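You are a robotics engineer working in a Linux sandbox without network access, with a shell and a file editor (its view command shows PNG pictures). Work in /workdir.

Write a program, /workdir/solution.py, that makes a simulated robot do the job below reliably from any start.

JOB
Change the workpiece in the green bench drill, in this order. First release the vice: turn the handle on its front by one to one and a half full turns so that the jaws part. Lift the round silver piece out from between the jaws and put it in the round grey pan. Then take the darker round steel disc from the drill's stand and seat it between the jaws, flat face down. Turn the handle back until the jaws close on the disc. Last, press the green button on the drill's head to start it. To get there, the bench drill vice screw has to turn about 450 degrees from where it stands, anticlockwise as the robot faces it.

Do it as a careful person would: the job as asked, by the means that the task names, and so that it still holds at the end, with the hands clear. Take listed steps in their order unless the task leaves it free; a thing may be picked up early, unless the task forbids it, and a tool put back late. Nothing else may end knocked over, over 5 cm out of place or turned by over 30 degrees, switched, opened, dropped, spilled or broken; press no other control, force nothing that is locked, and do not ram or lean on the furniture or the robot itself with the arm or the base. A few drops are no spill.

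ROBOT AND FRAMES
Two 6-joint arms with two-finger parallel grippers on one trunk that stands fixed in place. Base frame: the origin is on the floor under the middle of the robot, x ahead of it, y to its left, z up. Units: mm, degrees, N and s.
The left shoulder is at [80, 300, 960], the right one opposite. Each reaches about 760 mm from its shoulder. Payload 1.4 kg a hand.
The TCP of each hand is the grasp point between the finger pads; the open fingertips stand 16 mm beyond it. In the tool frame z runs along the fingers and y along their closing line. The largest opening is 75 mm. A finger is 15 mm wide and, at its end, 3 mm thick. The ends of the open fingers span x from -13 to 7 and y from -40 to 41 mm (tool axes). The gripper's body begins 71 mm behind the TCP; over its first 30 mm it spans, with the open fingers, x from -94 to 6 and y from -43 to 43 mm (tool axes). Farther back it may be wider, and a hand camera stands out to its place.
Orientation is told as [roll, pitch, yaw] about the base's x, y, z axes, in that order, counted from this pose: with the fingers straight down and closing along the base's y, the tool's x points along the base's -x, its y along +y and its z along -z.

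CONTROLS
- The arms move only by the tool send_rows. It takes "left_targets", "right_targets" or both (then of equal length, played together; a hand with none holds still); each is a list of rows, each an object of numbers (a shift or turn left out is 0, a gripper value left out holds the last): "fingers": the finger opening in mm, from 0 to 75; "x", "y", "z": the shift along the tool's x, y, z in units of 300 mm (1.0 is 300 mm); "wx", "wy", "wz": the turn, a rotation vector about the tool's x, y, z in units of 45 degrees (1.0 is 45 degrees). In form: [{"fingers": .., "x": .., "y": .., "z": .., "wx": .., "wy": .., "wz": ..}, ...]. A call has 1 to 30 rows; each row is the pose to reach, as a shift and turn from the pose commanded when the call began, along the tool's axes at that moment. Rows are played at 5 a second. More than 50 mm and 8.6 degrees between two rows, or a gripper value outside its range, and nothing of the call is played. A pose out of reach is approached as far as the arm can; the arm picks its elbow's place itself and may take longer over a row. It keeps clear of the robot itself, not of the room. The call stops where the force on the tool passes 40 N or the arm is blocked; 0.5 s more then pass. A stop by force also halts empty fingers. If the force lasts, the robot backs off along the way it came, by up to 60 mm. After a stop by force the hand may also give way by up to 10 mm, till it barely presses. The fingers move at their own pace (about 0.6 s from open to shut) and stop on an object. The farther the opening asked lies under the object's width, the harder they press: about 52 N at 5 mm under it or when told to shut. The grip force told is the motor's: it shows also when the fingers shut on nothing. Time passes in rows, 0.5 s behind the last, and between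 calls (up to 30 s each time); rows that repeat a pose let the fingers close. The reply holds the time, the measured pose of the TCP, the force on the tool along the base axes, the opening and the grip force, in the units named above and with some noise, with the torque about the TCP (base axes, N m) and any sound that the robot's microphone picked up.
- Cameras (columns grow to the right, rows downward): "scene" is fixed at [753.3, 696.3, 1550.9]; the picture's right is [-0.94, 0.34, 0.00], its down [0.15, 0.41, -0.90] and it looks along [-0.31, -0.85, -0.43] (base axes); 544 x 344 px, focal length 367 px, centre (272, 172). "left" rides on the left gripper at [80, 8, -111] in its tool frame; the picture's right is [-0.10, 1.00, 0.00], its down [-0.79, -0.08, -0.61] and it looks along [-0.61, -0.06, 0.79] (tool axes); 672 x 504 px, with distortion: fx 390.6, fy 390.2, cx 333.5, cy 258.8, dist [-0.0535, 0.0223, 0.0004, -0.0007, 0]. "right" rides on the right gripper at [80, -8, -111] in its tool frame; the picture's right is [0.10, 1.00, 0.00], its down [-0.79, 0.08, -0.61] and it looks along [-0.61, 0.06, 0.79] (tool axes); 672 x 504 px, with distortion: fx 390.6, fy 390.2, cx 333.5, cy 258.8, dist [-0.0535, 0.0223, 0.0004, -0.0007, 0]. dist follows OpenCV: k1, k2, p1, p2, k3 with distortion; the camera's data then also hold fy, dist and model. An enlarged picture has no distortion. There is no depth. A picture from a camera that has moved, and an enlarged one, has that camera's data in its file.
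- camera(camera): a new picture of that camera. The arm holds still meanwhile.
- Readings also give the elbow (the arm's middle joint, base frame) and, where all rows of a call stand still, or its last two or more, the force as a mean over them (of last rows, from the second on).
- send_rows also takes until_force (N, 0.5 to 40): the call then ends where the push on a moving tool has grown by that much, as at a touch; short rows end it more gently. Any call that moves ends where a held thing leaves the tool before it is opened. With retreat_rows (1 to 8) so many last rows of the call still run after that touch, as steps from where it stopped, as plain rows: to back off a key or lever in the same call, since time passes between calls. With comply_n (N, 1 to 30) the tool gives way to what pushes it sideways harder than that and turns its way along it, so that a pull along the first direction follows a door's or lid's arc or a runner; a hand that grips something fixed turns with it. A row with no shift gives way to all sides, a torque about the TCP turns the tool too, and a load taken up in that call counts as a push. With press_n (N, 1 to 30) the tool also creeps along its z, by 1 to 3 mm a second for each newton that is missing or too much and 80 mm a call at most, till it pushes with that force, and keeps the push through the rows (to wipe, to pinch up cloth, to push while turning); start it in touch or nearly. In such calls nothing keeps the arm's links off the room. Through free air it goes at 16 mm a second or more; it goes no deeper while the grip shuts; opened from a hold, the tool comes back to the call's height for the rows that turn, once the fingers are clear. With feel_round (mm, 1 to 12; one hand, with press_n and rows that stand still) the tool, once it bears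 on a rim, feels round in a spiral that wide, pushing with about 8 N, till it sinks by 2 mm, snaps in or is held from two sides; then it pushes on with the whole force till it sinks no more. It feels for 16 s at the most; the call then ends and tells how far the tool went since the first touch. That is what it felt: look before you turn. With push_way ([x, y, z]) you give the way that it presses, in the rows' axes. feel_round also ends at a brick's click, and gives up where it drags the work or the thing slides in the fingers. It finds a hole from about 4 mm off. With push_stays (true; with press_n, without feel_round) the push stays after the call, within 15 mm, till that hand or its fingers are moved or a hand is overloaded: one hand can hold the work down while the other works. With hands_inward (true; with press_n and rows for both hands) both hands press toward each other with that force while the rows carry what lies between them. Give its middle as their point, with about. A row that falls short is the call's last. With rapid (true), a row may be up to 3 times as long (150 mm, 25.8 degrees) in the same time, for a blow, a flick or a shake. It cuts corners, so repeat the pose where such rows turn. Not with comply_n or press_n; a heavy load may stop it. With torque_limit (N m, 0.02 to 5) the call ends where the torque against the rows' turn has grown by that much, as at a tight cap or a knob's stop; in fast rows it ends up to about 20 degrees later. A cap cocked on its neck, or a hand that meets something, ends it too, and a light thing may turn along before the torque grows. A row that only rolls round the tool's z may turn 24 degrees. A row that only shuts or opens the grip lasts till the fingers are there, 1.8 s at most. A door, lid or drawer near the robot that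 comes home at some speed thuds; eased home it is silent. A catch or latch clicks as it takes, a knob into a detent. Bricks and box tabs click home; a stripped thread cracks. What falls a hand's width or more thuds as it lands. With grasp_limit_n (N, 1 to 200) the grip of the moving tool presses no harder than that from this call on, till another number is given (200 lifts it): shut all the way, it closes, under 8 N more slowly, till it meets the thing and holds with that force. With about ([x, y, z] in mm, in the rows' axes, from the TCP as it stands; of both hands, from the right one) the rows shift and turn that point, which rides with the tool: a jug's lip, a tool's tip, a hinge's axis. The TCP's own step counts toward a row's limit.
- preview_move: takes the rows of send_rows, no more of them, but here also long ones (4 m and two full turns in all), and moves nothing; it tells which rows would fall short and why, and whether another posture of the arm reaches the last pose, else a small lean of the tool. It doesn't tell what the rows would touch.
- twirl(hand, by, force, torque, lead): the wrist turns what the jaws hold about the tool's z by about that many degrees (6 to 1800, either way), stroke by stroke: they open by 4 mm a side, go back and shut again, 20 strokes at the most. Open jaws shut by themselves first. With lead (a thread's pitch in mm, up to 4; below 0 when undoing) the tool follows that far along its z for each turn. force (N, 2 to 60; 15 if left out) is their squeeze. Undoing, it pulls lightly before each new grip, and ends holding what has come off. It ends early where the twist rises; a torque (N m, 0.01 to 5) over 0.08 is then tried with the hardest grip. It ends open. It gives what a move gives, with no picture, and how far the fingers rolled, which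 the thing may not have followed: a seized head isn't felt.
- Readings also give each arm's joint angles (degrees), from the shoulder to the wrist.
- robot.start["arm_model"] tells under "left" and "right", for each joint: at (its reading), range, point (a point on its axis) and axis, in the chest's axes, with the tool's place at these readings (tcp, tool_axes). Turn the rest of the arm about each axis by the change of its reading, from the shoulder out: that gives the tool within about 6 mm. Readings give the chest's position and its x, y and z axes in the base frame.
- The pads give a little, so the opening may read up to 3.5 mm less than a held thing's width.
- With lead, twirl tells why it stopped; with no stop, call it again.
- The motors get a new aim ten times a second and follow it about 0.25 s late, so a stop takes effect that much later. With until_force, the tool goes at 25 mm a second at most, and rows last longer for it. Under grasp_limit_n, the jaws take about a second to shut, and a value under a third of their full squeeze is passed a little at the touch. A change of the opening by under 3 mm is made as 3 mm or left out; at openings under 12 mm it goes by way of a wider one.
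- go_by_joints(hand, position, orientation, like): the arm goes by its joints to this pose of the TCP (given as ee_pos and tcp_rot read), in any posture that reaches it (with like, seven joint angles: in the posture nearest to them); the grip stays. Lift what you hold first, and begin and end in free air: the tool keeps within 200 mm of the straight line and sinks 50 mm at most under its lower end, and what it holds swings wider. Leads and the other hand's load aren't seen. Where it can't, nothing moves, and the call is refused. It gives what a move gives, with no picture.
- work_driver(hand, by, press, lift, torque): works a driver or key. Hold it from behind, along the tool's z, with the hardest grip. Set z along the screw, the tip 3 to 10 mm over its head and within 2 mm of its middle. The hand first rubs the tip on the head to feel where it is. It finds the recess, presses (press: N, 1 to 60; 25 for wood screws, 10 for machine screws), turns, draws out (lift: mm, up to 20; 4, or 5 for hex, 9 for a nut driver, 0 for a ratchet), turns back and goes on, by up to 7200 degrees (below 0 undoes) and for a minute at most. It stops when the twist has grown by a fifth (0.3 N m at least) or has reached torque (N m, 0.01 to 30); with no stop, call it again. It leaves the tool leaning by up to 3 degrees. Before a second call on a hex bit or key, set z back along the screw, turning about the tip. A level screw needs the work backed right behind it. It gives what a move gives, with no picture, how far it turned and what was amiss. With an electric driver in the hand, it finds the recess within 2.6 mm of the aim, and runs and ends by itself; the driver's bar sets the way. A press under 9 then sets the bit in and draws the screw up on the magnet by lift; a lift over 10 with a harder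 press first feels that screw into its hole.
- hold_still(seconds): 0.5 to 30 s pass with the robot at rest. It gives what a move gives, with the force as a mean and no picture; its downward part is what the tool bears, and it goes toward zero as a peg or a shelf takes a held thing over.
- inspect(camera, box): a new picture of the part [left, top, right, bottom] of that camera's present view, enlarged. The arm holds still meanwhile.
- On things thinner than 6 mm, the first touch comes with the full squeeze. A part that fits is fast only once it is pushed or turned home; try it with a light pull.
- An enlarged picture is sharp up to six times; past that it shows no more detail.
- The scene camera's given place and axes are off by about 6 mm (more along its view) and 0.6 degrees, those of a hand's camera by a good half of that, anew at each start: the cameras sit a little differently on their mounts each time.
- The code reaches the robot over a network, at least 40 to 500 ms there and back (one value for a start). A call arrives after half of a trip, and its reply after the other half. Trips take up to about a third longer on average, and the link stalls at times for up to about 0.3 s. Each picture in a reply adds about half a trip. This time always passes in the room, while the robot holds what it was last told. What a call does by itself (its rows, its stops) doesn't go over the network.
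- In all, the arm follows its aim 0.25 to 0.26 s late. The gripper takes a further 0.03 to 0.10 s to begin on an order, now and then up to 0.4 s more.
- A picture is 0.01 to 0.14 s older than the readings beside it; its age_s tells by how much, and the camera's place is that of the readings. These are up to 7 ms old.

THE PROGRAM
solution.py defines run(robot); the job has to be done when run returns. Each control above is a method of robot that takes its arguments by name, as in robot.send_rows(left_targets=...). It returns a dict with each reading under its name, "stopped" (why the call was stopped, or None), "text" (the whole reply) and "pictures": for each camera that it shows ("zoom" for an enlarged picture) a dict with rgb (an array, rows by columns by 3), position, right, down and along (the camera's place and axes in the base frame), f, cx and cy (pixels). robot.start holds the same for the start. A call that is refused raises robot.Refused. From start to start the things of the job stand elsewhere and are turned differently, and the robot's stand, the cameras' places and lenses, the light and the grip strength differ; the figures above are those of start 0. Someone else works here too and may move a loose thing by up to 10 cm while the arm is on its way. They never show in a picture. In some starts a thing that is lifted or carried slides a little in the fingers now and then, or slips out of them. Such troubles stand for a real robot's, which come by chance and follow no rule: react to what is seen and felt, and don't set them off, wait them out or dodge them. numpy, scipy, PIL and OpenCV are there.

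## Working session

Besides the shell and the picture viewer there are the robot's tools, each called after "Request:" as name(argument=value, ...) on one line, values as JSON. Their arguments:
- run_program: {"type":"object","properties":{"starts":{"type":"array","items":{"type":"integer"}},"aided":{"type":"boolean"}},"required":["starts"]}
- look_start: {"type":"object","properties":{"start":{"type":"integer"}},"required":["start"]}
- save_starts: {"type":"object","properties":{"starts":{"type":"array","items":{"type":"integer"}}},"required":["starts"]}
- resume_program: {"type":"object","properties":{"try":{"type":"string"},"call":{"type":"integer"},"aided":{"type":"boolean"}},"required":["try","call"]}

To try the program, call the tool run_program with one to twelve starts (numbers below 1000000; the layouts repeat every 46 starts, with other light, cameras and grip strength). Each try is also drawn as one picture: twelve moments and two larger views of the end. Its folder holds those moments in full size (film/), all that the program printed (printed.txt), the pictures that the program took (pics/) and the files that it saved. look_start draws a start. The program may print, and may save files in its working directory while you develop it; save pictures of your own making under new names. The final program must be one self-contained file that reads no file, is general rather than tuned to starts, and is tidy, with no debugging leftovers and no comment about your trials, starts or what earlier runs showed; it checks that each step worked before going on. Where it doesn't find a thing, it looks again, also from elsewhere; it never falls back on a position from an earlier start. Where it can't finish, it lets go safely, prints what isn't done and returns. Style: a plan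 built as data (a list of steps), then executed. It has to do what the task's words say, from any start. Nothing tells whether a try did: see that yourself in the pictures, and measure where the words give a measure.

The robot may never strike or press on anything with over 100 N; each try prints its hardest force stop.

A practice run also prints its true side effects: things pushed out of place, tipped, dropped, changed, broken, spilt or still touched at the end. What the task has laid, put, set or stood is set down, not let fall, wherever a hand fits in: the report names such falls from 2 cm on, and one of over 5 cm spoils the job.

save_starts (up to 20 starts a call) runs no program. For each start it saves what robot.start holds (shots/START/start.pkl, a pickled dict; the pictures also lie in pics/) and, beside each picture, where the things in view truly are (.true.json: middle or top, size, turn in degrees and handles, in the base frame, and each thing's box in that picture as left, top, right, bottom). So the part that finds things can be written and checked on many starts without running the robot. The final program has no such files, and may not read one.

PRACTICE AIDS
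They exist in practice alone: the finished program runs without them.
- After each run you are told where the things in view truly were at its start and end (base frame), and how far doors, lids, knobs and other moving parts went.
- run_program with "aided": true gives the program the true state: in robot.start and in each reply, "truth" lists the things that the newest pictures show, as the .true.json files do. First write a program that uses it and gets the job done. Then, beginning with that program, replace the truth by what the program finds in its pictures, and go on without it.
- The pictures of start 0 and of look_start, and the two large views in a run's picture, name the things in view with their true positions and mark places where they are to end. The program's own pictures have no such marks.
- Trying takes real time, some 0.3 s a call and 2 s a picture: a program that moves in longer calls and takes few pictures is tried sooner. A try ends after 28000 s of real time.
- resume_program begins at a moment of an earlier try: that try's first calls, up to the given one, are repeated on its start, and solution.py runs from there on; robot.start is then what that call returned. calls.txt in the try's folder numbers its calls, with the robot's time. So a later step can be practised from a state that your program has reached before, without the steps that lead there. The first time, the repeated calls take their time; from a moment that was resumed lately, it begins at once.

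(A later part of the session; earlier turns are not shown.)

Request:
run_program(starts=[19,7,28,17,39,31,1,5,34,14,13,21], aided=true)

```text
start 19: the program ran to its end; ended at 463 s after 236 calls; force stops 0; side effects: billet tipped; billet was dropped, not set down; picture: runs/018_start19/film.png
truly, at the start (base frame, mm): bench drill vice screw middle [572.0, 47.0, 908.0], turned to 450.0 degrees (shut -2700.0, open 4095.0); aluminium billet middle [777.0, -28.0, 924.0], turned -180.0 degrees; drip pan top [574.0, -21.0, 774.0], turned -94.0 degrees; steel billet middle [458.0, 82.0, 780.0], turned 155.0 degrees; bench drill vice top [776.0, -27.0, 910.0], turned -110.0 degrees; bench drill start button middle [733.0, 12.0, 1240.0], slid to -0.0 (shut 0.0, open 4.0); drip pan middle [574.0, -21.0, 790.0], turned -94.0 degrees; bench drill vice jaw middle [686.0, 5.0, 908.0], slid to 5.0 (shut -30.0, open 46.0)
truly, at the end (base frame, mm): bench drill vice screw middle [573.0, 48.0, 905.0], turned to 1.1 degrees (shut -2700.0, open 4095.0); aluminium billet middle [532.0, -46.0, 794.0], turned 138.0 degrees; drip pan top [567.0, -27.0, 774.0], turned -95.0 degrees; steel billet middle [458.0, 82.0, 780.0], turned 155.0 degrees; bench drill vice top [776.0, -27.0, 910.0], turned -110.0 degrees; bench drill start button middle [733.0, 12.0, 1240.0], slid to -0.0 (shut 0.0, open 4.0); drip pan middle [567.0, -27.0, 790.0], turned -95.0 degrees; bench drill vice jaw middle [681.0, 7.0, 908.0], slid to 0.0 (shut -30.0, open 46.0)
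truly, parts that move: bench drill vice screw turns from -2700 (shut) to 4095 (open) degrees: 450 at the start, -0.2 to 450 on the way, 1.1 at the end; bench drill start button slides from 0 (shut) to 4 (open) mm: -0 at the start, -0 to -0 on the way, -0 at the end; bench drill vice jaw slides from -30 (shut) to 46 (open) mm: 5 at the start, -0 to 5 on the way, 0 at the end; bench drill spindle turns from 0 (shut) to 360 (open) degrees: 0 at the start, 0 to 0 on the way, 0 at the end; bench drill stop button slides from 0 (shut) to 4 (open) mm: -0 at the start, -0 to -0 on the way, -0 at the end; bench drill quill slides from 0 (shut) to 85 (open) mm: -0 at the start, -0 to -0 on the way, -0 at the end; bench drill feed lever turns from 0 (shut) to 140 (open) degrees: -0 at the start, -0 to -0 on the way, -0 at the end

start 7: the program ran to its end; ended at 525 s after 307 calls; force stops 0; side effects: none; picture: runs/018_start7/film.png
truly, at the start (base frame, mm): bench drill vice screw middle [572.0, -53.0, 908.0], turned to 450.0 degrees (shut -2700.0, open 4095.0); aluminium billet middle [777.0, -128.0, 924.0], turned -180.0 degrees; drip pan top [505.0, -117.0, 774.0], turned 165.0 degrees; steel billet middle [635.0, 76.0, 780.0], turned 59.0 degrees; bench drill vice top [776.0, -127.0, 910.0], turned -110.0 degrees; bench drill start button middle [733.0, -88.0, 1240.0], slid to -0.0 (shut 0.0, open 4.0); drip pan middle [505.0, -117.0, 790.0], turned 165.0 degrees; bench drill vice jaw middle [686.0, -95.0, 908.0], slid to 5.0 (shut -30.0, open 46.0)
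truly, at the end (base frame, mm): bench drill vice screw middle [573.0, -52.0, 905.0], turned to 711.3 degrees (shut -2700.0, open 4095.0); aluminium billet middle [509.0, -117.0, 788.0], turned -180.0 degrees; drip pan top [505.0, -117.0, 774.0], turned 165.0 degrees; steel billet middle [780.0, -127.0, 920.0], turned 66.0 degrees; bench drill vice top [776.0, -127.0, 910.0], turned -110.0 degrees; bench drill start button middle [733.0, -88.0, 1240.0], slid to -0.0 (shut 0.0, open 4.0); drip pan middle [505.0, -117.0, 790.0], turned 165.0 degrees; bench drill vice jaw middle [688.0, -96.0, 908.0], slid to 7.9 (shut -30.0, open 46.0)
truly, parts that move: bench drill vice screw turns from -2700 (shut) to 4095 (open) degrees: 450 at the start, 0 to 711.4 on the way, 711.3 at the end; bench drill start button slides from 0 (shut) to 4 (open) mm: -0 at the start, -0 to 2.8 on the way, -0 at the end; bench drill vice jaw slides from -30 (shut) to 46 (open) mm: 5 at the start, 0 to 7.9 on the way, 7.9 at the end; bench drill spindle turns from 0 (shut) to 360 (open) degrees: 0 at the start, 0 to 35518 on the way, 35518 at the end; bench drill stop button slides from 0 (shut) to 4 (open) mm: -0 at the start, -0 to -0 on the way, -0 at the end; bench drill quill slides from 0 (shut) to 85 (open) mm: -0 at the start, -0 to -0 on the way, 0 at the end; bench drill feed lever turns from 0 (shut) to 140 (open) degrees: -0 at the start, -0 to -0 on the way, -0 at the end

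start 28: the program ran to its end; ended at 429 s after 265 calls; force stops 0; side effects: none; picture: runs/018_start28/film.png
truly, at the start (base frame, mm): bench drill vice screw middle [522.0, -53.0, 908.0], turned to 450.0 degrees (shut -2700.0, open 4095.0); aluminium billet middle [727.0, -128.0, 924.0], turned -180.0 degrees; drip pan top [422.0, -114.0, 774.0], turned -1.0 degrees; steel billet middle [546.0, 9.0, 780.0], turned 57.0 degrees; bench drill vice top [726.0, -127.0, 910.0], turned -110.0 degrees; bench drill start button middle [683.0, -88.0, 1240.0], slid to -0.0 (shut 0.0, open 4.0); drip pan middle [422.0, -114.0, 790.0], turned -1.0 degrees; bench drill vice jaw middle [636.0, -95.0, 908.0], slid to 5.0 (shut -30.0, open 46.0); bench drill spindle middle [729.0, -129.0, 1093.0], turned to 0.0 degrees (shut 0.0, open 360.0)
truly, at the end (base frame, mm): bench drill vice screw middle [523.0, -52.0, 905.0], turned to 713.1 degrees (shut -2700.0, open 4095.0); aluminium billet middle [432.0, -109.0, 788.0], turned 151.0 degrees; drip pan top [422.0, -114.0, 774.0], turned -1.0 degrees; steel billet middle [728.0, -132.0, 920.0], turned 102.0 degrees; bench drill vice top [726.0, -127.0, 910.0], turned -110.0 degrees; bench drill start button middle [683.0, -88.0, 1240.0], slid to -0.0 (shut 0.0, open 4.0); drip pan middle [422.0, -114.0, 790.0], turned -1.0 degrees; bench drill vice jaw middle [638.0, -96.0, 908.0], slid to 7.9 (shut -30.0, open 46.0); bench drill spindle middle [729.0, -129.0, 1093.0], turned to 68126.9 degrees (shut 0.0, open 360.0)
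truly, parts that move: bench drill vice screw turns from -2700 (shut) to 4095 (open) degrees: 450 at the start, 3.1 to 713.2 on the way, 713.1 at the end; bench drill start button slides from 0 (shut) to 4 (open) mm: -0 at the start, -0 to 2.4 on the way, -0 at the end; bench drill vice jaw slides from -30 (shut) to 46 (open) mm: 5 at the start, 0 to 7.9 on the way, 7.9 at the end; bench drill spindle turns from 0 (shut) to 360 (open) degrees: 0 at the start, 0 to 68126.9 on the way, 68126.9 at the end; bench drill stop button slides from 0 (shut) to 4 (open) mm: -0 at the start, -0 to -0 on the way, -0 at the end; bench drill quill slides from 0 (shut) to 85 (open) mm: -0 at the start, -0 to -0 on the way, 0 at the end; bench drill feed lever turns from 0 (shut) to 140 (open) degrees: -0 at the start, -0 to -0 on the way, -0 at the end

start 17: the program ran to its end; ended at 499 s after 315 calls; force stops 2, the hardest at 48 N; side effects: none; picture: runs/018_start17/film.png
truly, at the start (base frame, mm): bench drill vice screw middle [603.0, -78.0, 908.0], turned to 450.0 degrees (shut -2700.0, open 4095.0); aluminium billet middle [678.0, 127.0, 924.0], turned -90.0 degrees; drip pan top [695.0, -160.0, 774.0], turned -31.0 degrees; steel billet middle [547.0, -23.0, 780.0], turned -38.0 degrees; bench drill vice top [677.0, 126.0, 910.0], turned -20.0 degrees; bench drill start button middle [638.0, 83.0, 1240.0], slid to -0.0 (shut 0.0, open 4.0); drip pan middle [695.0, -160.0, 790.0], turned -31.0 degrees; bench drill vice jaw middle [645.0, 36.0, 908.0], slid to 5.0 (shut -30.0, open 46.0); bench drill spindle middle [679.0, 129.0, 1093.0], turned to 0.0 degrees (shut 0.0, open 360.0); bench drill quill middle [679.0, 129.0, 1175.0], slid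 to -0.0 (shut 0.0, open 85.0)
truly, at the end (base frame, mm): bench drill vice screw middle [602.0, -77.0, 905.0], turned to 712.7 degrees (shut -2700.0, open 4095.0); aluminium billet middle [698.0, -159.0, 788.0], turned -76.0 degrees; drip pan top [694.0, -160.0, 774.0], turned -31.0 degrees; steel billet middle [681.0, 128.0, 920.0], turned -52.0 degrees; bench drill vice top [677.0, 126.0, 910.0], turned -20.0 degrees; bench drill start button middle [638.0, 83.0, 1240.0], slid to -0.0 (shut 0.0, open 4.0); drip pan middle [694.0, -160.0, 790.0], turned -31.0 degrees; bench drill vice jaw middle [646.0, 38.0, 908.0], slid to 7.9 (shut -30.0, open 46.0); bench drill spindle middle [679.0, 129.0, 1093.0], turned to 76627.7 degrees (shut 0.0, open 360.0); bench drill quill middle [679.0, 129.0, 1175.0], slid to 0.0 (shut 0.0, open 85.0)
truly, parts that move: bench drill vice screw turns from -2700 (shut) to 4095 (open) degrees: 450 at the start, -3.2 to 712.7 on the way, 712.7 at the end; bench drill start button slides from 0 (shut) to 4 (open) mm: -0 at the start, -0 to 2.3 on the way, -0 at the end; bench drill vice jaw slides from -30 (shut) to 46 (open) mm: 5 at the start, -0 to 7.9 on the way, 7.9 at the end; bench drill spindle turns from 0 (shut) to 360 (open) degrees: 0 at the start, 0 to 76627.7 on the way, 76627.7 at the end; bench drill quill slides from 0 (shut) to 85 (open) mm: -0 at the start, -0 to -0 on the way, 0 at the end; bench drill stop button slides from 0 (shut) to 4 (open) mm: -0 at the start, -0 to -0 on the way, -0 at the end; bench drill feed lever turns from 0 (shut) to 140 (open) degrees: -0 at the start, -0 to -0 on the way, -0 at the end

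start 39: the program ran to its end; ended at 634 s after 464 calls; force stops 2, the hardest at 64 N; side effects: none; picture: runs/018_start39/film.png
truly, at the start (base frame, mm): bench drill vice screw middle [579.0, -18.0, 908.0], turned to 450.0 degrees (shut -2700.0, open 4095.0); aluminium billet middle [671.0, -216.0, 924.0], turned 135.0 degrees; drip pan top [527.0, -80.0, 774.0], turned -49.0 degrees; steel billet middle [615.0, 129.0, 780.0], turned -86.0 degrees; bench drill vice top [670.0, -214.0, 910.0], turned -155.0 degrees; bench drill start button middle [668.0, -156.0, 1240.0], slid to -0.0 (shut 0.0, open 4.0); drip pan middle [527.0, -80.0, 790.0], turned -49.0 degrees; bench drill vice jaw middle [630.0, -128.0, 908.0], slid to 5.0 (shut -30.0, open 46.0); bench drill spindle middle [672.0, -218.0, 1093.0], turned to 0.0 degrees (shut 0.0, open 360.0); bench drill quill middle [672.0, -218.0, 1175.0], slid to -0.0 (shut 0.0, open 85.0); bench drill stop button middle [627.0, -175.0, 1240.0], slid to -0.0 (shut 0.0, open 4.0); bench drill feed lever middle [584.0, -255.0, 1283.0], turned to -0.0 degrees (shut 0.0, open 140.0)
truly, at the end (base frame, mm): bench drill vice screw middle [580.0, -17.0, 905.0], turned to 712.0 degrees (shut -2700.0, open 4095.0); aluminium billet middle [529.0, -81.0, 788.0], turned 135.0 degrees; drip pan top [527.0, -80.0, 774.0], turned -49.0 degrees; steel billet middle [673.0, -217.0, 920.0], turned 66.0 degrees; bench drill vice top [670.0, -214.0, 910.0], turned -155.0 degrees; bench drill start button middle [668.0, -156.0, 1240.0], slid to -0.0 (shut 0.0, open 4.0); drip pan middle [527.0, -80.0, 790.0], turned -49.0 degrees; bench drill vice jaw middle [631.0, -130.0, 908.0], slid to 7.9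 (shut -30.0, open 46.0); bench drill spindle middle [672.0, -218.0, 1093.0], turned to 0.0 degrees (shut 0.0, open 360.0); bench drill quill middle [672.0, -218.0, 1175.0], slid to -0.0 (shut 0.0, open 85.0); bench drill stop button middle [627.0, -175.0, 1240.0], slid to -0.0 (shut 0.0, open 4.0); bench drill feed lever middle [584.0, -255.0, 1283.0], turned to -0.0 degrees (shut 0.0, open 140.0)
truly, parts that move: bench drill vice screw turns from -2700 (shut) to 4095 (open) degrees: 450 at the start, -3.8 to 712 on the way, 712 at the end; bench drill start button slides from 0 (shut) to 4 (open) mm: -0 at the start, -0 to 0.2 on the way, -0 at the end; bench drill vice jaw slides from -30 (shut) to 46 (open) mm: 5 at the start, -0 to 7.9 on the way, 7.9 at the end; bench drill spindle turns from 0 (shut) to 360 (open) degrees: 0 at the start, 0 to 0 on the way, 0 at the end; bench drill quill slides from 0 (shut) to 85 (open) mm: -0 at the start, -0 to -0 on the way, -0 at the end; bench drill stop button slides from 0 (shut) to 4 (open) mm: -0 at the start, -0 to -0 on the way, -0 at the end; bench drill feed lever turns from 0 (shut) to 140 (open) degrees: -0 at the start, -0 to -0 on the way, -0 at the end

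start 31: the program ran to its end; ended at 533 s after 280 calls; force stops 1, the hardest at 50 N; side effects: none; picture: runs/018_start31/film.png
truly, at the start (base frame, mm): bench drill vice screw middle [503.0, 22.0, 908.0], turned to 450.0 degrees (shut -2700.0, open 4095.0); aluminium billet middle [578.0, 227.0, 924.0], turned -90.0 degrees; drip pan top [608.0, -45.0, 774.0], turned -173.0 degrees; steel billet middle [442.0, 97.0, 780.0], turned 17.0 degrees; bench drill vice top [577.0, 226.0, 910.0], turned -20.0 degrees; bench drill start button middle [538.0, 183.0, 1240.0], slid to -0.0 (shut 0.0, open 4.0); bench drill vice jaw middle [545.0, 136.0, 908.0], slid to 5.0 (shut -30.0, open 46.0); bench drill spindle middle [579.0, 229.0, 1093.0], turned to 0.0 degrees (shut 0.0, open 360.0); drip pan middle [608.0, -45.0, 790.0], turned -173.0 degrees; bench drill quill middle [579.0, 229.0, 1175.0], slid to -0.0 (shut 0.0, open 85.0); bench drill stop button middle [580.0, 167.0, 1240.0], slid to -0.0 (shut 0.0, open 4.0)
truly, at the end (base frame, mm): bench drill vice screw middle [502.0, 23.0, 905.0], turned to 712.2 degrees (shut -2700.0, open 4095.0); aluminium billet middle [610.0, -43.0, 788.0], turned -74.0 degrees; drip pan top [608.0, -45.0, 774.0], turned -173.0 degrees; steel billet middle [581.0, 228.0, 920.0], turned 0.0 degrees; bench drill vice top [577.0, 226.0, 910.0], turned -20.0 degrees; bench drill start button middle [538.0, 183.0, 1240.0], slid to -0.0 (shut 0.0, open 4.0); bench drill vice jaw middle [546.0, 138.0, 908.0], slid to 7.9 (shut -30.0, open 46.0); bench drill spindle middle [579.0, 229.0, 1093.0], turned to 72562.1 degrees (shut 0.0, open 360.0); drip pan middle [608.0, -45.0, 790.0], turned -173.0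 degrees; bench drill quill middle [579.0, 229.0, 1175.0], slid to 0.0 (shut 0.0, open 85.0); bench drill stop button middle [580.0, 167.0, 1240.0], slid to -0.0 (shut 0.0, open 4.0)
truly, parts that move: bench drill vice screw turns from -2700 (shut) to 4095 (open) degrees: 450 at the start, 2 to 712.2 on the way, 712.2 at the end; bench drill start button slides from 0 (shut) to 4 (open) mm: -0 at the start, -0 to 3.1 on the way, -0 at the end; bench drill vice jaw slides from -30 (shut) to 46 (open) mm: 5 at the start, 0 to 7.9 on the way, 7.9 at the end; bench drill spindle turns from 0 (shut) to 360 (open) degrees: 0 at the start, 0 to 72562.1 on the way, 72562.1 at the end; bench drill quill slides from 0 (shut) to 85 (open) mm: -0 at the start, -0 to -0 on the way, 0 at the end; bench drill stop button slides from 0 (shut) to 4 (open) mm: -0 at the start, -0 to -0 on the way, -0 at the end; bench drill feed lever turns from 0 (shut) to 140 (open) degrees: -0 at the start, -0 to -0 on the way, -0 at the end

start 1: the program ran to its end; ended at 473 s after 261 calls; force stops 0; side effects: none; picture: runs/018_start1/film.png
truly, at the start (base frame, mm): bench drill vice screw middle [513.0, 14.0, 908.0], turned to 450.0 degrees (shut -2700.0, open 4095.0); aluminium billet middle [718.0, 90.0, 924.0], turned 131.0 degrees; drip pan top [542.0, -67.0, 774.0], turned 108.0 degrees; steel billet middle [352.0, 37.0, 780.0], turned 92.0 degrees; bench drill vice top [709.0, 105.0, 910.0], turned -65.0 degrees; bench drill start button middle [651.0, 102.0, 1240.0], slid to -0.0 (shut 0.0, open 4.0); drip pan middle [542.0, -67.0, 790.0], turned 108.0 degrees; bench drill vice jaw middle [623.0, 64.0, 908.0], slid to 5.0 (shut -30.0, open 46.0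); bench drill spindle middle [713.0, 106.0, 1093.0], turned to 0.0 degrees (shut 0.0, open 360.0)
truly, at the end (base frame, mm): bench drill vice screw middle [512.0, 15.0, 905.0], turned to 714.5 degrees (shut -2700.0, open 4095.0); aluminium billet middle [545.0, -63.0, 788.0], turned 160.0 degrees; drip pan top [542.0, -67.0, 774.0], turned 108.0 degrees; steel billet middle [714.0, 104.0, 920.0], turned 17.0 degrees; bench drill vice top [709.0, 105.0, 910.0], turned -65.0 degrees; bench drill start button middle [651.0, 102.0, 1240.0], slid to -0.0 (shut 0.0, open 4.0); drip pan middle [542.0, -67.0, 790.0], turned 108.0 degrees; bench drill vice jaw middle [625.0, 66.0, 908.0], slid to 7.9 (shut -30.0, open 46.0); bench drill spindle middle [713.0, 106.0, 1093.0], turned to 76039.7 degrees (shut 0.0, open 360.0)
truly, parts that move: bench drill vice screw turns from -2700 (shut) to 4095 (open) degrees: 450 at the start, 0.1 to 714.5 on the way, 714.5 at the end; bench drill start button slides from 0 (shut) to 4 (open) mm: -0 at the start, -0 to 2.9 on the way, -0 at the end; bench drill vice jaw slides from -30 (shut) to 46 (open) mm: 5 at the start, 0 to 7.9 on the way, 7.9 at the end; bench drill spindle turns from 0 (shut) to 360 (open) degrees: 0 at the start, 0 to 76039.7 on the way, 76039.7 at the end; bench drill quill slides from 0 (shut) to 85 (open) mm: -0 at the start, -0 to -0 on the way, 0 at the end; bench drill stop button slides from 0 (shut) to 4 (open) mm: -0 at the start, -0 to -0 on the way, -0 at the end; bench drill feed lever turns from 0 (shut) to 140 (open) degrees: -0 at the start, -0 to -0 on the way, -0 at the end

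start 5: the program ran to its end; ended at 511 s after 303 calls; force stops 0; side effects: none; picture: runs/018_start5/film.png
truly, at the start (base frame, mm): bench drill vice screw middle [472.0, 47.0, 908.0], turned to 450.0 degrees (shut -2700.0, open 4095.0); aluminium billet middle [677.0, -28.0, 924.0], turned -180.0 degrees; drip pan top [472.0, -69.0, 774.0], turned -39.0 degrees; steel billet middle [463.0, 70.0, 780.0], turned 135.0 degrees; bench drill vice top [676.0, -27.0, 910.0], turned -110.0 degrees; bench drill start button middle [633.0, 12.0, 1240.0], slid to -0.0 (shut 0.0, open 4.0); drip pan middle [472.0, -69.0, 790.0], turned -39.0 degrees; bench drill vice jaw middle [586.0, 5.0, 908.0], slid to 5.0 (shut -30.0, open 46.0); bench drill spindle middle [679.0, -29.0, 1093.0], turned to 0.0 degrees (shut 0.0, open 360.0)
truly, at the end (base frame, mm): bench drill vice screw middle [473.0, 48.0, 905.0], turned to 712.7 degrees (shut -2700.0, open 4095.0); aluminium billet middle [480.0, -66.0, 788.0], turned 165.0 degrees; drip pan top [472.0, -69.0, 774.0], turned -39.0 degrees; steel billet middle [680.0, -28.0, 920.0], turned 179.0 degrees; bench drill vice top [676.0, -27.0, 910.0], turned -110.0 degrees; bench drill start button middle [633.0, 12.0, 1240.0], slid to -0.0 (shut 0.0, open 4.0); drip pan middle [472.0, -69.0, 790.0], turned -39.0 degrees; bench drill vice jaw middle [588.0, 4.0, 908.0], slid to 7.9 (shut -30.0, open 46.0); bench drill spindle middle [679.0, -29.0, 1093.0], turned to 67858.1 degrees (shut 0.0, open 360.0)
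truly, parts that move: bench drill vice screw turns from -2700 (shut) to 4095 (open) degrees: 450 at the start, -4.1 to 712.8 on the way, 712.7 at the end; bench drill start button slides from 0 (shut) to 4 (open) mm: -0 at the start, -0 to 2.7 on the way, -0 at the end; bench drill vice jaw slides from -30 (shut) to 46 (open) mm: 5 at the start, -0 to 7.9 on the way, 7.9 at the end; bench drill spindle turns from 0 (shut) to 360 (open) degrees: 0 at the start, 0 to 67858.1 on the way, 67858.1 at the end; bench drill stop button slides from 0 (shut) to 4 (open) mm: -0 at the start, -0 to -0 on the way, -0 at the end; bench drill quill slides from 0 (shut) to 85 (open) mm: -0 at the start, -0 to -0 on the way, 0 at the end; bench drill feed lever turns from 0 (shut) to 140 (open) degrees: -0 at the start, -0 to -0 on the way, -0 at the end

start 34: the program ran to its end; ended at 508 s after 249 calls; force stops 0; side effects: none; picture: runs/018_start34/film.png
truly, at the start (base frame, mm): bench drill vice screw middle [522.0, -3.0, 908.0], turned to 450.0 degrees (shut -2700.0, open 4095.0); aluminium billet middle [727.0, -78.0, 924.0], turned -180.0 degrees; drip pan top [520.0, -65.0, 774.0], turned 13.0 degrees; steel billet middle [392.0, 10.0, 780.0], turned 139.0 degrees; bench drill vice top [726.0, -77.0, 910.0], turned -110.0 degrees; bench drill start button middle [683.0, -38.0, 1240.0], slid to -0.0 (shut 0.0, open 4.0); drip pan middle [520.0, -65.0, 790.0], turned 13.0 degrees; bench drill vice jaw middle [636.0, -45.0, 908.0], slid to 5.0 (shut -30.0, open 46.0)
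truly, at the end (base frame, mm): bench drill vice screw middle [523.0, -2.0, 905.0], turned to 712.4 degrees (shut -2700.0, open 4095.0); aluminium billet middle [524.0, -64.0, 788.0], turned -117.0 degrees; drip pan top [520.0, -65.0, 774.0], turned 13.0 degrees; steel billet middle [728.0, -81.0, 920.0], turned 153.0 degrees; bench drill vice top [726.0, -77.0, 910.0], turned -110.0 degrees; bench drill start button middle [683.0, -38.0, 1240.0], slid to -0.0 (shut 0.0, open 4.0); drip pan middle [520.0, -65.0, 790.0], turned 13.0 degrees; bench drill vice jaw middle [638.0, -46.0, 908.0], slid to 7.9 (shut -30.0, open 46.0)
truly, parts that move: bench drill vice screw turns from -2700 (shut) to 4095 (open) degrees: 450 at the start, -1.7 to 712.4 on the way, 712.4 at the end; bench drill start button slides from 0 (shut) to 4 (open) mm: -0 at the start, -0 to 2.9 on the way, -0 at the end; bench drill vice jaw slides from -30 (shut) to 46 (open) mm: 5 at the start, -0 to 7.9 on the way, 7.9 at the end; bench drill spindle turns from 0 (shut) to 360 (open) degrees: 0 at the start, 0 to 26782 on the way, 26782 at the end; bench drill quill slides from 0 (shut) to 85 (open) mm: -0 at the start, -0 to -0 on the way, 0 at the end; bench drill stop button slides from 0 (shut) to 4 (open) mm: -0 at the start, -0 to -0 on the way, -0 at the end; bench drill feed lever turns from 0 (shut) to 140 (open) degrees: -0 at the start, -0 to -0 on the way, -0 at the end

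start 14: the program ran to its end; ended at 538 s after 257 calls; force stops 0; side effects: none; picture: runs/018_start14/film.png
truly, at the start (base frame, mm): bench drill vice screw middle [513.0, 14.0, 908.0], turned to 450.0 degrees (shut -2700.0, open 4095.0); aluminium billet middle [701.0, 127.0, 924.0], turned -130.0 degrees; drip pan top [535.0, -120.0, 774.0], turned 23.0 degrees; steel billet middle [404.0, -33.0, 780.0], turned 4.0 degrees; bench drill vice top [709.0, 105.0, 910.0], turned -65.0 degrees; bench drill start button middle [651.0, 102.0, 1240.0], slid to -0.0 (shut 0.0, open 4.0); drip pan middle [535.0, -120.0, 790.0], turned 23.0 degrees; bench drill vice jaw middle [623.0, 64.0, 908.0], slid to 5.0 (shut -30.0, open 46.0); bench drill spindle middle [713.0, 106.0, 1093.0], turned to 0.0 degrees (shut 0.0, open 360.0)
truly, at the end (base frame, mm): bench drill vice screw middle [512.0, 15.0, 905.0], turned to 712.0 degrees (shut -2700.0, open 4095.0); aluminium billet middle [541.0, -117.0, 788.0], turned 171.0 degrees; drip pan top [535.0, -120.0, 774.0], turned 23.0 degrees; steel billet middle [713.0, 107.0, 920.0], turned 33.0 degrees; bench drill vice top [709.0, 105.0, 910.0], turned -65.0 degrees; bench drill start button middle [651.0, 102.0, 1240.0], slid to -0.0 (shut 0.0, open 4.0); drip pan middle [535.0, -120.0, 790.0], turned 23.0 degrees; bench drill vice jaw middle [625.0, 66.0, 908.0], slid to 7.9 (shut -30.0, open 46.0); bench drill spindle middle [713.0, 106.0, 1093.0], turned to 76459.7 degrees (shut 0.0, open 360.0)
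truly, parts that move: bench drill vice screw turns from -2700 (shut) to 4095 (open) degrees: 450 at the start, 10.3 to 712.1 on the way, 712 at the end; bench drill start button slides from 0 (shut) to 4 (open) mm: -0 at the start, -0 to 2.5 on the way, -0 at the end; bench drill vice jaw slides from -30 (shut) to 46 (open) mm: 5 at the start, 0.1 to 7.9 on the way, 7.9 at the end; bench drill spindle turns from 0 (shut) to 360 (open) degrees: 0 at the start, 0 to 76459.7 on the way, 76459.7 at the end; bench drill quill slides from 0 (shut) to 85 (open) mm: -0 at the start, -0 to -0 on the way, 0 at the end; bench drill stop button slides from 0 (shut) to 4 (open) mm: -0 at the start, -0 to -0 on the way, -0 at the end; bench drill feed lever turns from 0 (shut) to 140 (open) degrees: -0 at the start, -0 to -0 on the way, -0 at the end

start 13: the program ran to its end; ended at 437 s after 269 calls; force stops 0; side effects: none; picture: runs/018_start13/film.png
truly, at the start (base frame, mm): bench drill vice screw middle [522.0, 47.0, 908.0], turned to 450.0 degrees (shut -2700.0, open 4095.0); aluminium billet middle [727.0, -28.0, 924.0], turned -180.0 degrees; steel billet middle [487.0, 160.0, 780.0], turned 98.0 degrees; bench drill vice top [726.0, -27.0, 910.0], turned -110.0 degrees; bench drill start button middle [683.0, 12.0, 1240.0], slid to -0.0 (shut 0.0, open 4.0); drip pan middle [446.0, -24.0, 790.0], turned -167.0 degrees; bench drill vice jaw middle [636.0, 5.0, 908.0], slid to 5.0 (shut -30.0, open 46.0)
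truly, at the end (base frame, mm): bench drill vice screw middle [523.0, 48.0, 905.0], turned to 713.6 degrees (shut -2700.0, open 4095.0); aluminium billet middle [452.0, -22.0, 788.0], turned 150.0 degrees; steel billet middle [727.0, -35.0, 920.0], turned 167.0 degrees; bench drill vice top [726.0, -27.0, 910.0], turned -110.0 degrees; bench drill start button middle [683.0, 12.0, 1240.0], slid to -0.0 (shut 0.0, open 4.0); drip pan middle [446.0, -24.0, 790.0], turned -167.0 degrees; bench drill vice jaw middle [638.0, 4.0, 908.0], slid to 7.9 (shut -30.0, open 46.0)
truly, parts that move: bench drill vice screw turns from -2700 (shut) to 4095 (open) degrees: 450 at the start, 0.2 to 713.6 on the way, 713.6 at the end; bench drill start button slides from 0 (shut) to 4 (open) mm: -0 at the start, -0 to 2.4 on the way, -0 at the end; bench drill vice jaw slides from -30 (shut) to 46 (open) mm: 5 at the start, 0 to 7.9 on the way, 7.9 at the end; bench drill spindle turns from 0 (shut) to 360 (open) degrees: 0 at the start, 0 to 20364.4 on the way, 20364.4 at the end; bench drill stop button slides from 0 (shut) to 4 (open) mm: -0 at the start, -0 to -0 on the way, -0 at the end; bench drill quill slides from 0 (shut) to 85 (open) mm: -0 at the start, -0 to -0 on the way, 0 at the end; bench drill feed lever turns from 0 (shut) to 140 (open) degrees: -0 at the start, -0 to -0 on the way, -0 at the end

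start 21: the program ran to its end; ended at 512 s after 283 calls; force stops 0; side effects: none; picture: runs/018_start21/film.png
truly, at the start (base frame, mm): bench drill vice screw middle [472.0, -53.0, 908.0], turned to 450.0 degrees (shut -2700.0, open 4095.0); aluminium billet middle [677.0, -128.0, 924.0], turned -180.0 degrees; drip pan top [386.0, -169.0, 774.0], turned -17.0 degrees; steel billet middle [374.0, 43.0, 780.0], turned -14.0 degrees; bench drill vice top [676.0, -127.0, 910.0], turned -110.0 degrees; bench drill start button middle [633.0, -88.0, 1240.0], slid to -0.0 (shut 0.0, open 4.0); drip pan middle [386.0, -169.0, 790.0], turned -17.0 degrees; bench drill vice jaw middle [586.0, -95.0, 908.0], slid to 5.0 (shut -30.0, open 46.0); bench drill spindle middle [679.0, -129.0, 1093.0], turned to 0.0 degrees (shut 0.0, open 360.0)
truly, at the end (base frame, mm): bench drill vice screw middle [473.0, -52.0, 905.0], turned to 713.7 degrees (shut -2700.0, open 4095.0); aluminium billet middle [386.0, -168.0, 788.0], turned 105.0 degrees; drip pan top [386.0, -169.0, 774.0], turned -17.0 degrees; steel billet middle [679.0, -130.0, 920.0], turned 52.0 degrees; bench drill vice top [676.0, -127.0, 910.0], turned -110.0 degrees; bench drill start button middle [633.0, -88.0, 1240.0], slid to -0.0 (shut 0.0, open 4.0); drip pan middle [386.0, -169.0, 790.0], turned -17.0 degrees; bench drill vice jaw middle [588.0, -96.0, 908.0], slid to 7.9 (shut -30.0, open 46.0); bench drill spindle middle [679.0, -129.0, 1093.0], turned to 75048.5 degrees (shut 0.0, open 360.0); bench drill quill middle [679.0, -129.0, 1175.0], slid to 0.0 (shut 0.0, open 85.0)
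truly, parts that move: bench drill vice screw turns from -2700 (shut) to 4095 (open) degrees: 450 at the start, -1 to 713.7 on the way, 713.7 at the end; bench drill start button slides from 0 (shut) to 4 (open) mm: -0 at the start, -0 to 3.3 on the way, -0 at the end; bench drill vice jaw slides from -30 (shut) to 46 (open) mm: 5 at the start, -0 to 7.9 on the way, 7.9 at the end; bench drill spindle turns from 0 (shut) to 360 (open) degrees: 0 at the start, 0 to 75048.5 on the way, 75048.5 at the end; bench drill quill slides from 0 (shut) to 85 (open) mm: -0 at the start, -0 to -0 on the way, 0 at the end; bench drill stop button slides from 0 (shut) to 4 (open) mm: -0 at the start, -0 to -0 on the way, -0 at the end; bench drill feed lever turns from 0 (shut) to 140 (open) degrees: -0 at the start, -0 to -0 on the way, -0 at the end
```

```bash
cd /workdir; for r in runs/018_*; do echo $r $(tail -1 $r/trace.txt); grep -h "setback\|not done\|TEXT" $r/trace.txt | cut -c1-220; done; cat /tmp/plan6.txt
```

```text
runs/018_start1 [261] real time 745.68 cpu 44.82
[258]    TEXT ['heard: click'] None
runs/018_start13 [269] real time 718.03 cpu 45.66
[266]    TEXT ['heard: click'] None
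runs/018_start14 [257] real time 850.54 cpu 47.7
[254]    TEXT ['heard: click'] None
runs/018_start17 [315] real time 831.49 cpu 47.35
[132] PRINT setback: there is nowhere to look from
[189]    TEXT ['stopped in row 6 (left hand): the force on the tool passed its limit at 48 N (the readings are from after the stop); the commanded pose is now the measured one'] stopped in row 6 (left hand): the force on
[189] PRINT setback: the left arm was stopped: stopped in row 6 (left hand): the force on the tool passed its limit at 48 N (the readings are from after the stop); the commanded pose is now the measured one
[191]    TEXT ['stopped in row 3 (left hand): the force on the tool passed its limit at 40 N (the readings are from after the stop); the commanded pose is now the measured one'] stopped in row 3 (left hand): the force on
[191] PRINT setback: the left arm was stopped: stopped in row 3 (left hand): the force on the tool passed its limit at 40 N (the readings are from after the stop); the commanded pose is now the measured one
[312]    TEXT ['heard: click'] None
runs/018_start19 [236] real time 718.32 cpu 67.89
[105]    TEXT ['heard: thud, thud, thud', 'stopped in row 7 (right hand): the held thing left the tool; the commanded pose is now the measured one'] stopped in row 7 (right hand): the held thing left the tool; the comman
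[105] PRINT setback: the right arm was stopped: stopped in row 7 (right hand): the held thing left the tool; the commanded pose is now the measured one
[125] PRINT setback: the silver piece is nowhere to be seen
[150] PRINT setback: the silver piece is nowhere to be seen
[171] PRINT setback: the silver piece is nowhere to be seen
[192] PRINT setback: the silver piece is nowhere to be seen
[213] PRINT setback: the silver piece is nowhere to be seen
[235] PRINT setback: the silver piece is nowhere to be seen
[236] PRINT not done: put the silver piece in the pan; seat the steel disc between the jaws; close the jaws on the disc; start the drill; draw the hands back
runs/018_start21 [283] real time 850.78 cpu 64.05
[121]    TEXT ['stopped in row 6 (right hand): the held thing left the tool; the commanded pose is now the measured one'] stopped in row 6 (right hand): the held thing left the tool; the commanded pose is now the measure
[121] PRINT setback: the right arm was stopped: stopped in row 6 (right hand): the held thing left the tool; the commanded pose is now the measured one
[280]    TEXT ['heard: click'] None
runs/018_start28 [265] real time 692.08 cpu 42.98
[262]    TEXT ['heard: click'] None
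runs/018_start31 [280] real time 832.6 cpu 47.54
[167]    TEXT ['stopped in row 6 (left hand): the force on the tool passed its limit at 50 N (the readings are from after the stop); the commanded pose is now the measured one'] stopped in row 6 (left hand): the force on
[167] PRINT setback: the left arm was stopped: stopped in row 6 (left hand): the force on the tool passed its limit at 50 N (the readings are from after the stop); the commanded pose is now the measured one
[176] PRINT setback: the handle is not where it should be
[277]    TEXT ['heard: click'] None
runs/018_start34 [249] real time 814.08 cpu 44.92
[246]    TEXT ['heard: click'] None
runs/018_start39 [464] real time 1033.23 cpu 50.69
[158] PRINT setback: the fingers missed the steel disc
[188]    TEXT ['stopped in row 6 (right hand): the force on the tool passed its limit at 48 N (the readings are from after the stop); the commanded pose is now the measured one'] stopped in row 6 (right hand): the force 
[188] PRINT setback: the right arm was stopped: stopped in row 6 (right hand): the force on the tool passed its limit at 48 N (the readings are from after the stop); the commanded pose is now the measured one
[190]    TEXT ['stopped in row 3 (right hand): the force on the tool passed its limit at 64 N (the readings are from after the stop); the commanded pose is now the measured one'] stopped in row 3 (right hand): the force 
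[190] PRINT setback: the right arm was stopped: stopped in row 3 (right hand): the force on the tool passed its limit at 64 N (the readings are from after the stop); the commanded pose is now the measured one
[311] PRINT setback: the drill has not started
[337] PRINT setback: the drill has not started
[363] PRINT setback: the drill has not started
[388] PRINT setback: the drill has not started
[414] PRINT setback: the drill has not started
[439] PRINT setback: the drill has not started
[463] PRINT setback: the drill has not started
[464] PRINT not done: start the drill; draw the hands back
runs/018_start5 [303] real time 878.33 cpu 75.09
[148]    TEXT ['stopped in row 6 (left hand): the held thing left the tool; the commanded pose is now the measured one'] stopped in row 6 (left hand): the held thing left the tool; the commanded pose is now the measured 
[148] PRINT setback: the left arm was stopped: stopped in row 6 (left hand): the held thing left the tool; the commanded pose is now the measured one
[300]    TEXT ['heard: click'] None
runs/018_start7 [307] real time 875.37 cpu 62.47
[304]    TEXT ['heard: click'] None
0   [-261.   37.] shove l50>[-311.  -13.] | r49 t50 h5 (30, 110, 4)
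0   [-261.  -10.] shove l40>[-311.  -60.] | r49 t50 h5 (45, 110, 4)
0 done 35; 1 done 22; 2 done 21; 3 done 13; 4 done 22; 5 * [-237.   18.] shove l41>[-297.  -17.] | l49 t50 h5 (30, 45, 45)
5   [-148.  -16.] NONE
5 done 26; 6   [-277.   22.] shove l52>[-338.  -13.] | r49 t50 h5 (45, 110, 4)
6 done 30; 7 * [-205.  143.] shove l35>[-216.  104.] | shove l26>[-236.   69.] | shove l39>[-285.   20.] | r34 t56 h5 (0, 110, 4)
7   [-121.  156.] shove l8>[-140.   88.] | shove l6>[-150.   49.] | shove l2>[-185.  -11.] | NONE
7   [-161.   90.] shove l14>[-196.   29.] | shove l0>[-196.  -11.] | NONE
7   [-140.   77.] shove l5>[-150.   38.] | shove l2>[-185.  -22.] | NONE
7 done 21; 8 * [-214.   46.] shove l39>[-164.   95.] | l41 t42 h5 (-75, 70, 4)
8 done 21; 9   [-211.   -9.] shove l0>[-176.   11.] | shove r2>[-196.  -23.] | shove l-1>[-157.  -13.] | NONE
9   [-121.   96.] NONE
9 done 20; 10   [-240.   36.] shove l41>[-307.   18.] | r43 t56 h5 (-15, 110, 4)
10 done 27; 11 * [-216.   28.] shove l33>[-276.   -7.] | r29 t56 h5 (15, 110, 4)
11   [-265.  -46.] shove l10>[-237.  -17.] | shove l28>[-298.  -52.] | r49 t50 h5 (0, 110, 4)
11 done 42; 12   [-302.  -16.] shove l24>[-267.    4.] | shove r35>[-328.  -31.] | r48 t56 h5 (-30, 110, 4)
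12 done 27; 13   [-212.   76.] l21 t50 h5 (-75, 70, 4)
13 done 9; 14   [-246.   -5.] shove l32>[-307.  -40.] | l47 t56 h5 (-15, 110, 4)
14   [-262.    3.] shove l41>[-296.  -17.] | r44 t56 h5 (15, 110, 4)
14 done 38; 15   [-209.   34.] shove l23>[-270.   -1.] | shove l43>[-331.  -36.] | l49 t50 h5 (-15, 45, 45)
15   [-222.   68.] l24 t56 h5 (-75, 45, 45)
15 done 42; 16   [-269.   34.] shove l52>[-329.   -1.] | r48 t56 h5 (0, 110, 4)
16   [-266.   39.] shove l50>[-327.    4.] | r48 t56 h5 (0, 110, 4)
16   [-240.   36.] shove l42>[-205.   97.] | l40 t56 h5 (-60, 110, 4)
16 done 45; 17   [-123.   -3.] NONE
17   [-261.   37.] shove r50>[-329.   19.] | r48 t56 h5 (-30, 110, 4)
17 done 28; 18   [-238.   54.] shove l45>[-203.  114.] | l49 t50 h5 (-60, 110, 4)
18 done 32; 19 done 13; 20   [-203.   -6.] shove l-1>[-163.   -6.] | NONE
20 done 13; 21 done 15; 22   [-233.   51.] shove l44>[-198.  112.] | l48 t56 h5 (-60, 110, 4)
22 done 19; 23   [-257.   -9.] shove l35>[-318.  -44.] | r49 t50 h5 (15, 110, 4)
23 done 26; 24   [-243.   56.] shove l46>[-208.  117.] | l49 t50 h5 (-60, 110, 4)
24 done 25; 25   [-263.   19.] shove l44>[-324.  -16.] | r48 t56 h5 (0, 110, 4)
25 done 17; 26 done 7; 27 done 15; 28 * [-219.   66.] shove l33>[-199.  101.] | l45 t56 h5 (-60, 110, 4)
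28   [-148.   31.] shove l-2>[-168.   -4.] | NONE
28   [-271.   29.] shove l40>[-339.   11.] | r50 t42 h5 (0, 70, 4)
28 done 17; 29   [-224.   16.] shove l37>[-285.  -19.] | r40 t56 h5 (15, 110, 4)
29 done 20; 30   [-131.    7.] NONE
30 done 11; 31   [-194.   15.] shove r4>[-222.  -14.] | shove l3>[-187.    6.] | shove r3>[-207.  -28.] | NONE
31 done 18; 32 done 13; 33 * [-207.   18.] shove l25>[-172.   79.] | l38 t50 h5 (-90, 110, 4)
33 done 16; 34 done 20; 35 done 15; 36 done 15; 37   [-197.   47.] shove l34>[-179.  115.] | l49 t50 h5 (-45, 110, 4)
37   [-208.   31.] shove l31>[-190.   98.] | l44 t56 h5 (-60, 110, 4)
37 done 20; 38   [-242.   -3.] NONE
38 done 14; 39   [-244.  107.] shove l25>[-224.   72.] | shove l9>[-214.   34.] | NONE
39 done 10; 40   [-226.   11.] shove l29>[-287.  -24.] | r41 t56 h5 (15, 110, 4)
40 done 12; 41   [-241.   52.] shove l44>[-206.  113.] | l48 t56 h5 (-60, 110, 4)
41   [-224.   50.] shove l33>[-189.  111.] | l48 t56 h5 (-60, 110, 4)
41 done 21; 42   [-153.   55.] shove l10>[-181.   27.] | shove l8>[-209.   -2.] | NONE
42 done 13; 43 done 14; 44 done 13; 45   [-265.  -11.] shove l38>[-293.  -40.] | r47 t56 h5 (15, 110, 4)
45 done 16; 
```

```bash
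cd /workdir; p(){ awk -F'[][]' -v a=$2 -v b=$3 '$2>=a && $2<=b' runs/$1/trace.txt | cut -c1-${4:-250}; }; p 018_start19 88 107; echo; p 018_start21 112 124; echo; p 018_start5 138 151
```

```text
[88]   follow 7 miss [ 0.4  0.1 -2.3] dq [-0.   0.3 -0.1  0.1 -0.1 -0.1] F [-3.3 -3.6 -4.4]
[89] look#15 right sup 0.42 552 nudge [ 0.1 -0.3  0.4 -0.1  0.5  0.1] tool [-249.6  -80.4 1048.9]
[89] search silver piece [(0.72, [-144.4, 2.5, 928.0]), (0.71, [-144.0, 2.5, 928.0])] true (array([-143.3,    1.4,  928. ]), 0)
[89] choose right [32.8 36.2 69.8 46.  96.4 13.6]
[90]   follow 4 miss [0.2 0.9 0.5] dq [ 0.   0.  -0.1 -0.1 -0.1 -0.1] F [-3.2 -3.7  0.1]
[91] look#16 right sup 0.37 304 nudge [-0.8 -0.1  0.1 -0.1 -0.2  0.1] tool [-276.  -102.   935.2]
[91] search pan [(0.49, [-195.0, -63.7, 770.0]), (0.49, [-194.8, -63.7, 770.0])] true (array([-195.3,  -63.3,  770. ]), 0)
[91] choose right ndarray tuple
[92]   follow 11 miss [1.  1.5 4.4] dq [-0.   0.2 -1.   0.5 -0.2  0.1] F [-1.9 -1.5 -0.4]
[93] look#17 right sup 0.36 541 nudge [-0.7  1.1 -0.3  0.3  0.   0.1] tool [-189.5  -41.2 1000.6]
[93] search silver piece [(0.56, [-145.6, 1.1, 928.0]), (0.54, [-145.0, 1.0, 928.0])] true (array([-143.3,    1.4,  928. ]), 0)
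[94]   follow 1 miss [ 0.6 -0.6 -3.4] dq [ 0.1  0.1  0.5 -0.5  0.5 -0. ] F [0.2 1.2 1.5]
[94] settle True [ 1.2  0.4 -2.4]
[95]   follow 7 miss [-1.6 -0.7  0.5] dq [ 0.  -0.1 -0.1  0.6 -0.1 -0.1] F [-10.9 -12.   -3.2]
[96] look#18 right sup 0.37 584 nudge [-0.2  1.   0.9 -0.1  0.2  0. ] tool [-152.2   -5.2  963.9]
[96] settle True [-1.9 -1.5 -0.4]
[97]   follow 2 miss [ 0.   0.3 -4.2] dq [-0.1  0.3  0.3 -0.4 -0.3 -0.1] F [-4.3 -4.1 -1. ]
[98]   follow 1 miss [ 0.7 -1.  -4.2] dq [-0.1  0.2  0.4 -0.2 -0.2 -0. ] F [-2.6 -2.9 -1. ]
[99]   follow 1 miss [-0.4  0.1 -3.4] dq [ 0.1 -0.1  1.  -0.9  0.1  0. ] F [-0.7  0.9 -0.8]
[100]   follow 1 miss [-0.1  0.1  2.7] dq [-0.   0.1 -0.9  0.8 -0.1 -0. ] F [ 2.3  1.8 -2.3]
[100] settle True [-0.2  0.   0.8]
[101] fingers 0.0 -> 39.0 tool [-150.5   -3.7  954. ] F [ 0.4  0.8 -0. ]
[102]   follow 3 miss [-0.3 -0.5 -3.8] dq [ 0.1 -0.3  1.4 -1.   0.3 -0. ] F [-6.5 -8.6 -4.2] 39.0 (array([-142.6,   -0.5,  934. ]), 0) believed [-145.9    0.3  934.5]
[102] settle True [-0.4 -0.6 -3.8]
[103]   follow 7 miss [0.4 0.5 7.3] dq [ 0.  -0.2 -1.   0.7  0.1  0.1] F [5.5 6.2 1.5] 39.0 (array([-181.7,  -39.2,  978. ]), 0) believed [-186.1  -39.4  977.7]
[104] look#19 right sup 0.37 584 nudge [ 2.2  0.3 -0.9  0.1  0.1  0.1] tool [-189.   -45.  1003.6]
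[104] in hand 0.31 67 [-0.7 -0.1  0.7 -0.   0.4  0.1]
[104] choose right [-195.   -63.7  774. ] tuple
[105]    TEXT ['heard: thud, thud, thud', 'stopped in row 7 (right hand): the held thing left the tool; the commanded pose is now the measured one'] stopped in row 7 (right hand): the held thing left the tool; the commanded pose is now the measured o
[105] PRINT setback: the right arm was stopped: stopped in row 7 (right hand): the held thing left the tool; the commanded pose is now the measured one
[107]   follow 13 miss [-8.7 -6.3 -2. ] dq [-0.1 -0.2  1.2  1.   0.8 -0.3] F [ 1.6  0.7 -1.9]

[112] look#23 right sup 0.28 87 nudge [ 0.6  0.3 -0.5 -0.1  0.  -0.1] tool [-405.1   39.2  932. ]
[112] search steel disc [(0.73, [-349.5, 56.2, 770.0]), (0.03, [-346.9, 50.2, 770.0])] true (array([-345.4,   56.6,  770. ]), 0)
[112] choose right ndarray tuple
[113]   follow 7 miss [1.1 0.3 0.6] dq [-0.1  0.1 -0.3  0.2  0.  -0.1] F [ 0.  -6.7 -0.3]
[114] look#24 right sup 0.27 118 nudge [-1.6 -1.1 -0.5  0.1 -0.  -0.4] tool [-372.9   64.8  877.9]
[114] search steel disc [(0.66, [-347.9, 57.7, 770.0]), (0.66, [-347.9, 57.8, 770.0])] true (array([-345.4,   56.6,  770. ]), 0)
[114] settle True [0.4 0.2 1.8]
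[115]   follow 8 miss [-1.7 -0.2 -0.8] dq [ 0.3 -0.3  0.9 -0.6  0.2  0.6] F [ 0.2 -0.5  2.3]
[116] look#25 right sup 0.1 17 nudge [ 0.4  1.1 -0.4 -0.1  0.   0.1] tool [-353.6   58.4  802.1]
[116] settle True [-2.  -0.3 -1. ]
[117]   follow 2 miss [0.5 2.3 0.2] dq [ 0.1  0.2 -0.4 -0.1  0.2 -0.2] F [-0.8 -0.9  1.3]
[118]   follow 1 miss [ 0.1 -0.8  0.3] dq [-0.1  0.1 -0.4  0.5 -0.1 -0.2] F [-0.9 -3.1  0.6]
[118] settle True [ 0.2 -0.3  0.3]
[119] fingers 0.0 -> 39.2 tool [-351.3   58.4  792.3] F [-0.8 -2.5  1.1]
[120]   follow 3 miss [-1.  -1.9 -2.2] dq [ 0.1  0.6 -0.5  0.9  0.1  0.1] F [ 1.6  4.7 -5.5] 39.2 (array([-345.6,   54.4,  777. ]), 1) believed [-349.3   55.7  778.6]
[120] settle True [-1.  -1.9 -2.2]
[121]    TEXT ['stopped in row 6 (right hand): the held thing left the tool; the commanded pose is now the measured one'] stopped in row 6 (right hand): the held thing left the tool; the commanded pose is now the measured one
[121] PRINT setback: the right arm was stopped: stopped in row 6 (right hand): the held thing left the tool; the commanded pose is now the measured one
[123]   follow 19 miss [-3.8 -4.4 -4.9] dq [-0.2  0.8  0.4  0.4  0.7  0.1] F [-3.8 -1.7  0.6]
[124] search steel disc [(0.66, [-349.9, 70.3, 770.0]), (0.29, [-7.2, -11.1, 910.0])] true (array([-350.5,   70.7,  770. ]), 0)
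[124] search steel disc [(0.66, [-349.9, 70.3, 770.0])] true (array([-350.5,   70.7,  770. ]), 0)
[124] choose left [ 40.2  16.6 104.1  44.3  92.6  21.8]

[138]   follow 8 miss [-1.   0.9 -2.8] dq [-0.2  0.2  0.3 -0.3 -0.4 -0.7] F [ 2.4 -0.7  2.3]
[139] look#28 left sup 0.26 239 nudge [ 0.3 -0.6  0.5 -0.3  0.1  0.2] tool [-331.8  -34.4  861.1]
[139] search steel disc [(0.31, [-296.0, -15.6, 770.0]), (0.31, [-295.9, -15.6, 770.0])] true (array([-294.3,  -16.4,  770. ]), 0)
[139] settle True [-0.6  1.6 -3.1]
[140]   follow 7 miss [-1.6  0.4 -0.5] dq [ 0.2 -0.   0.3 -0.1  0.4  0.3] F [-4.   3.1  2.4]
[141] look#29 left sup 0.36 122 nudge [-0.5 -0.9  0.3 -0.1 -0.1  0.2] tool [-304.1  -17.7  801.4]
[142]   follow 1 miss [ 4.8 -1.3  2.7] dq [-0.2  0.2 -0.8  0.1  0.   0.1] F [-5.1  1.   2. ]
[143]   follow 1 miss [-0.3 -0.1 -0.2] dq [ 0.1  0.   0.1 -0.2  0.1 -0.1] F [-3.8  2.9  1.7]
[143] settle True [ 1.2 -0.5  0.8]
[144]   follow 2 miss [-4.   2.8 -2.2] dq [-0.1 -0.2  0.7  0.   0.1  0.1] F [-1.8  1.2  0.8]
[145]   follow 1 miss [ 1.8 -1.9  1.3] dq [ 0.1  0.  -0.4  0.1 -0.1 -0.2] F [-2.2  2.1  0.9]
[145] settle True [ 0.9 -1.3  0.9]
[146] fingers 0.0 -> 39.3 tool [-300.4  -19.7  791.1] F [-1.4  0.3  0.9]
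[147]   follow 3 miss [-0.5  0.4  0.6] dq [-0.1 -0.2  0.1  0.1 -0.1  0.1] F [-0.2 -0.3 -5. ] 39.3 (array([-296.2,  -17.1,  780. ]), 0) believed [-296.9  -15.3  780.7]
[147] settle True [-0.5  0.5  0.6]
[148]    TEXT ['stopped in row 6 (left hand): the held thing left the tool; the commanded pose is now the measured one'] stopped in row 6 (left hand): the held thing left the tool; the commanded pose is now the measured one
[148] PRINT setback: the left arm was stopped: stopped in row 6 (left hand): the held thing left the tool; the commanded pose is now the measured one
[150]   follow 20 miss [-4.1  1.3 -4.1] dq [ 0.1  1.3 -0.7  1.3  1.1 -0.4] F [-6.7 -4.3 -1. ]
[151] search steel disc [(0.62, [-314.4, -22.6, 770.0]), (0.44, [-296.5, 61.0, 770.0])] true (array([-316. ,  -24.2,  770. ]), 0)
[151] search steel disc [(0.61, [-314.1, -22.5, 770.0])] true (array([-316. ,  -24.2,  770. ]), 0)
[151] choose right [49.3 35.5 77.2 52.2 90.4  9.7]
```

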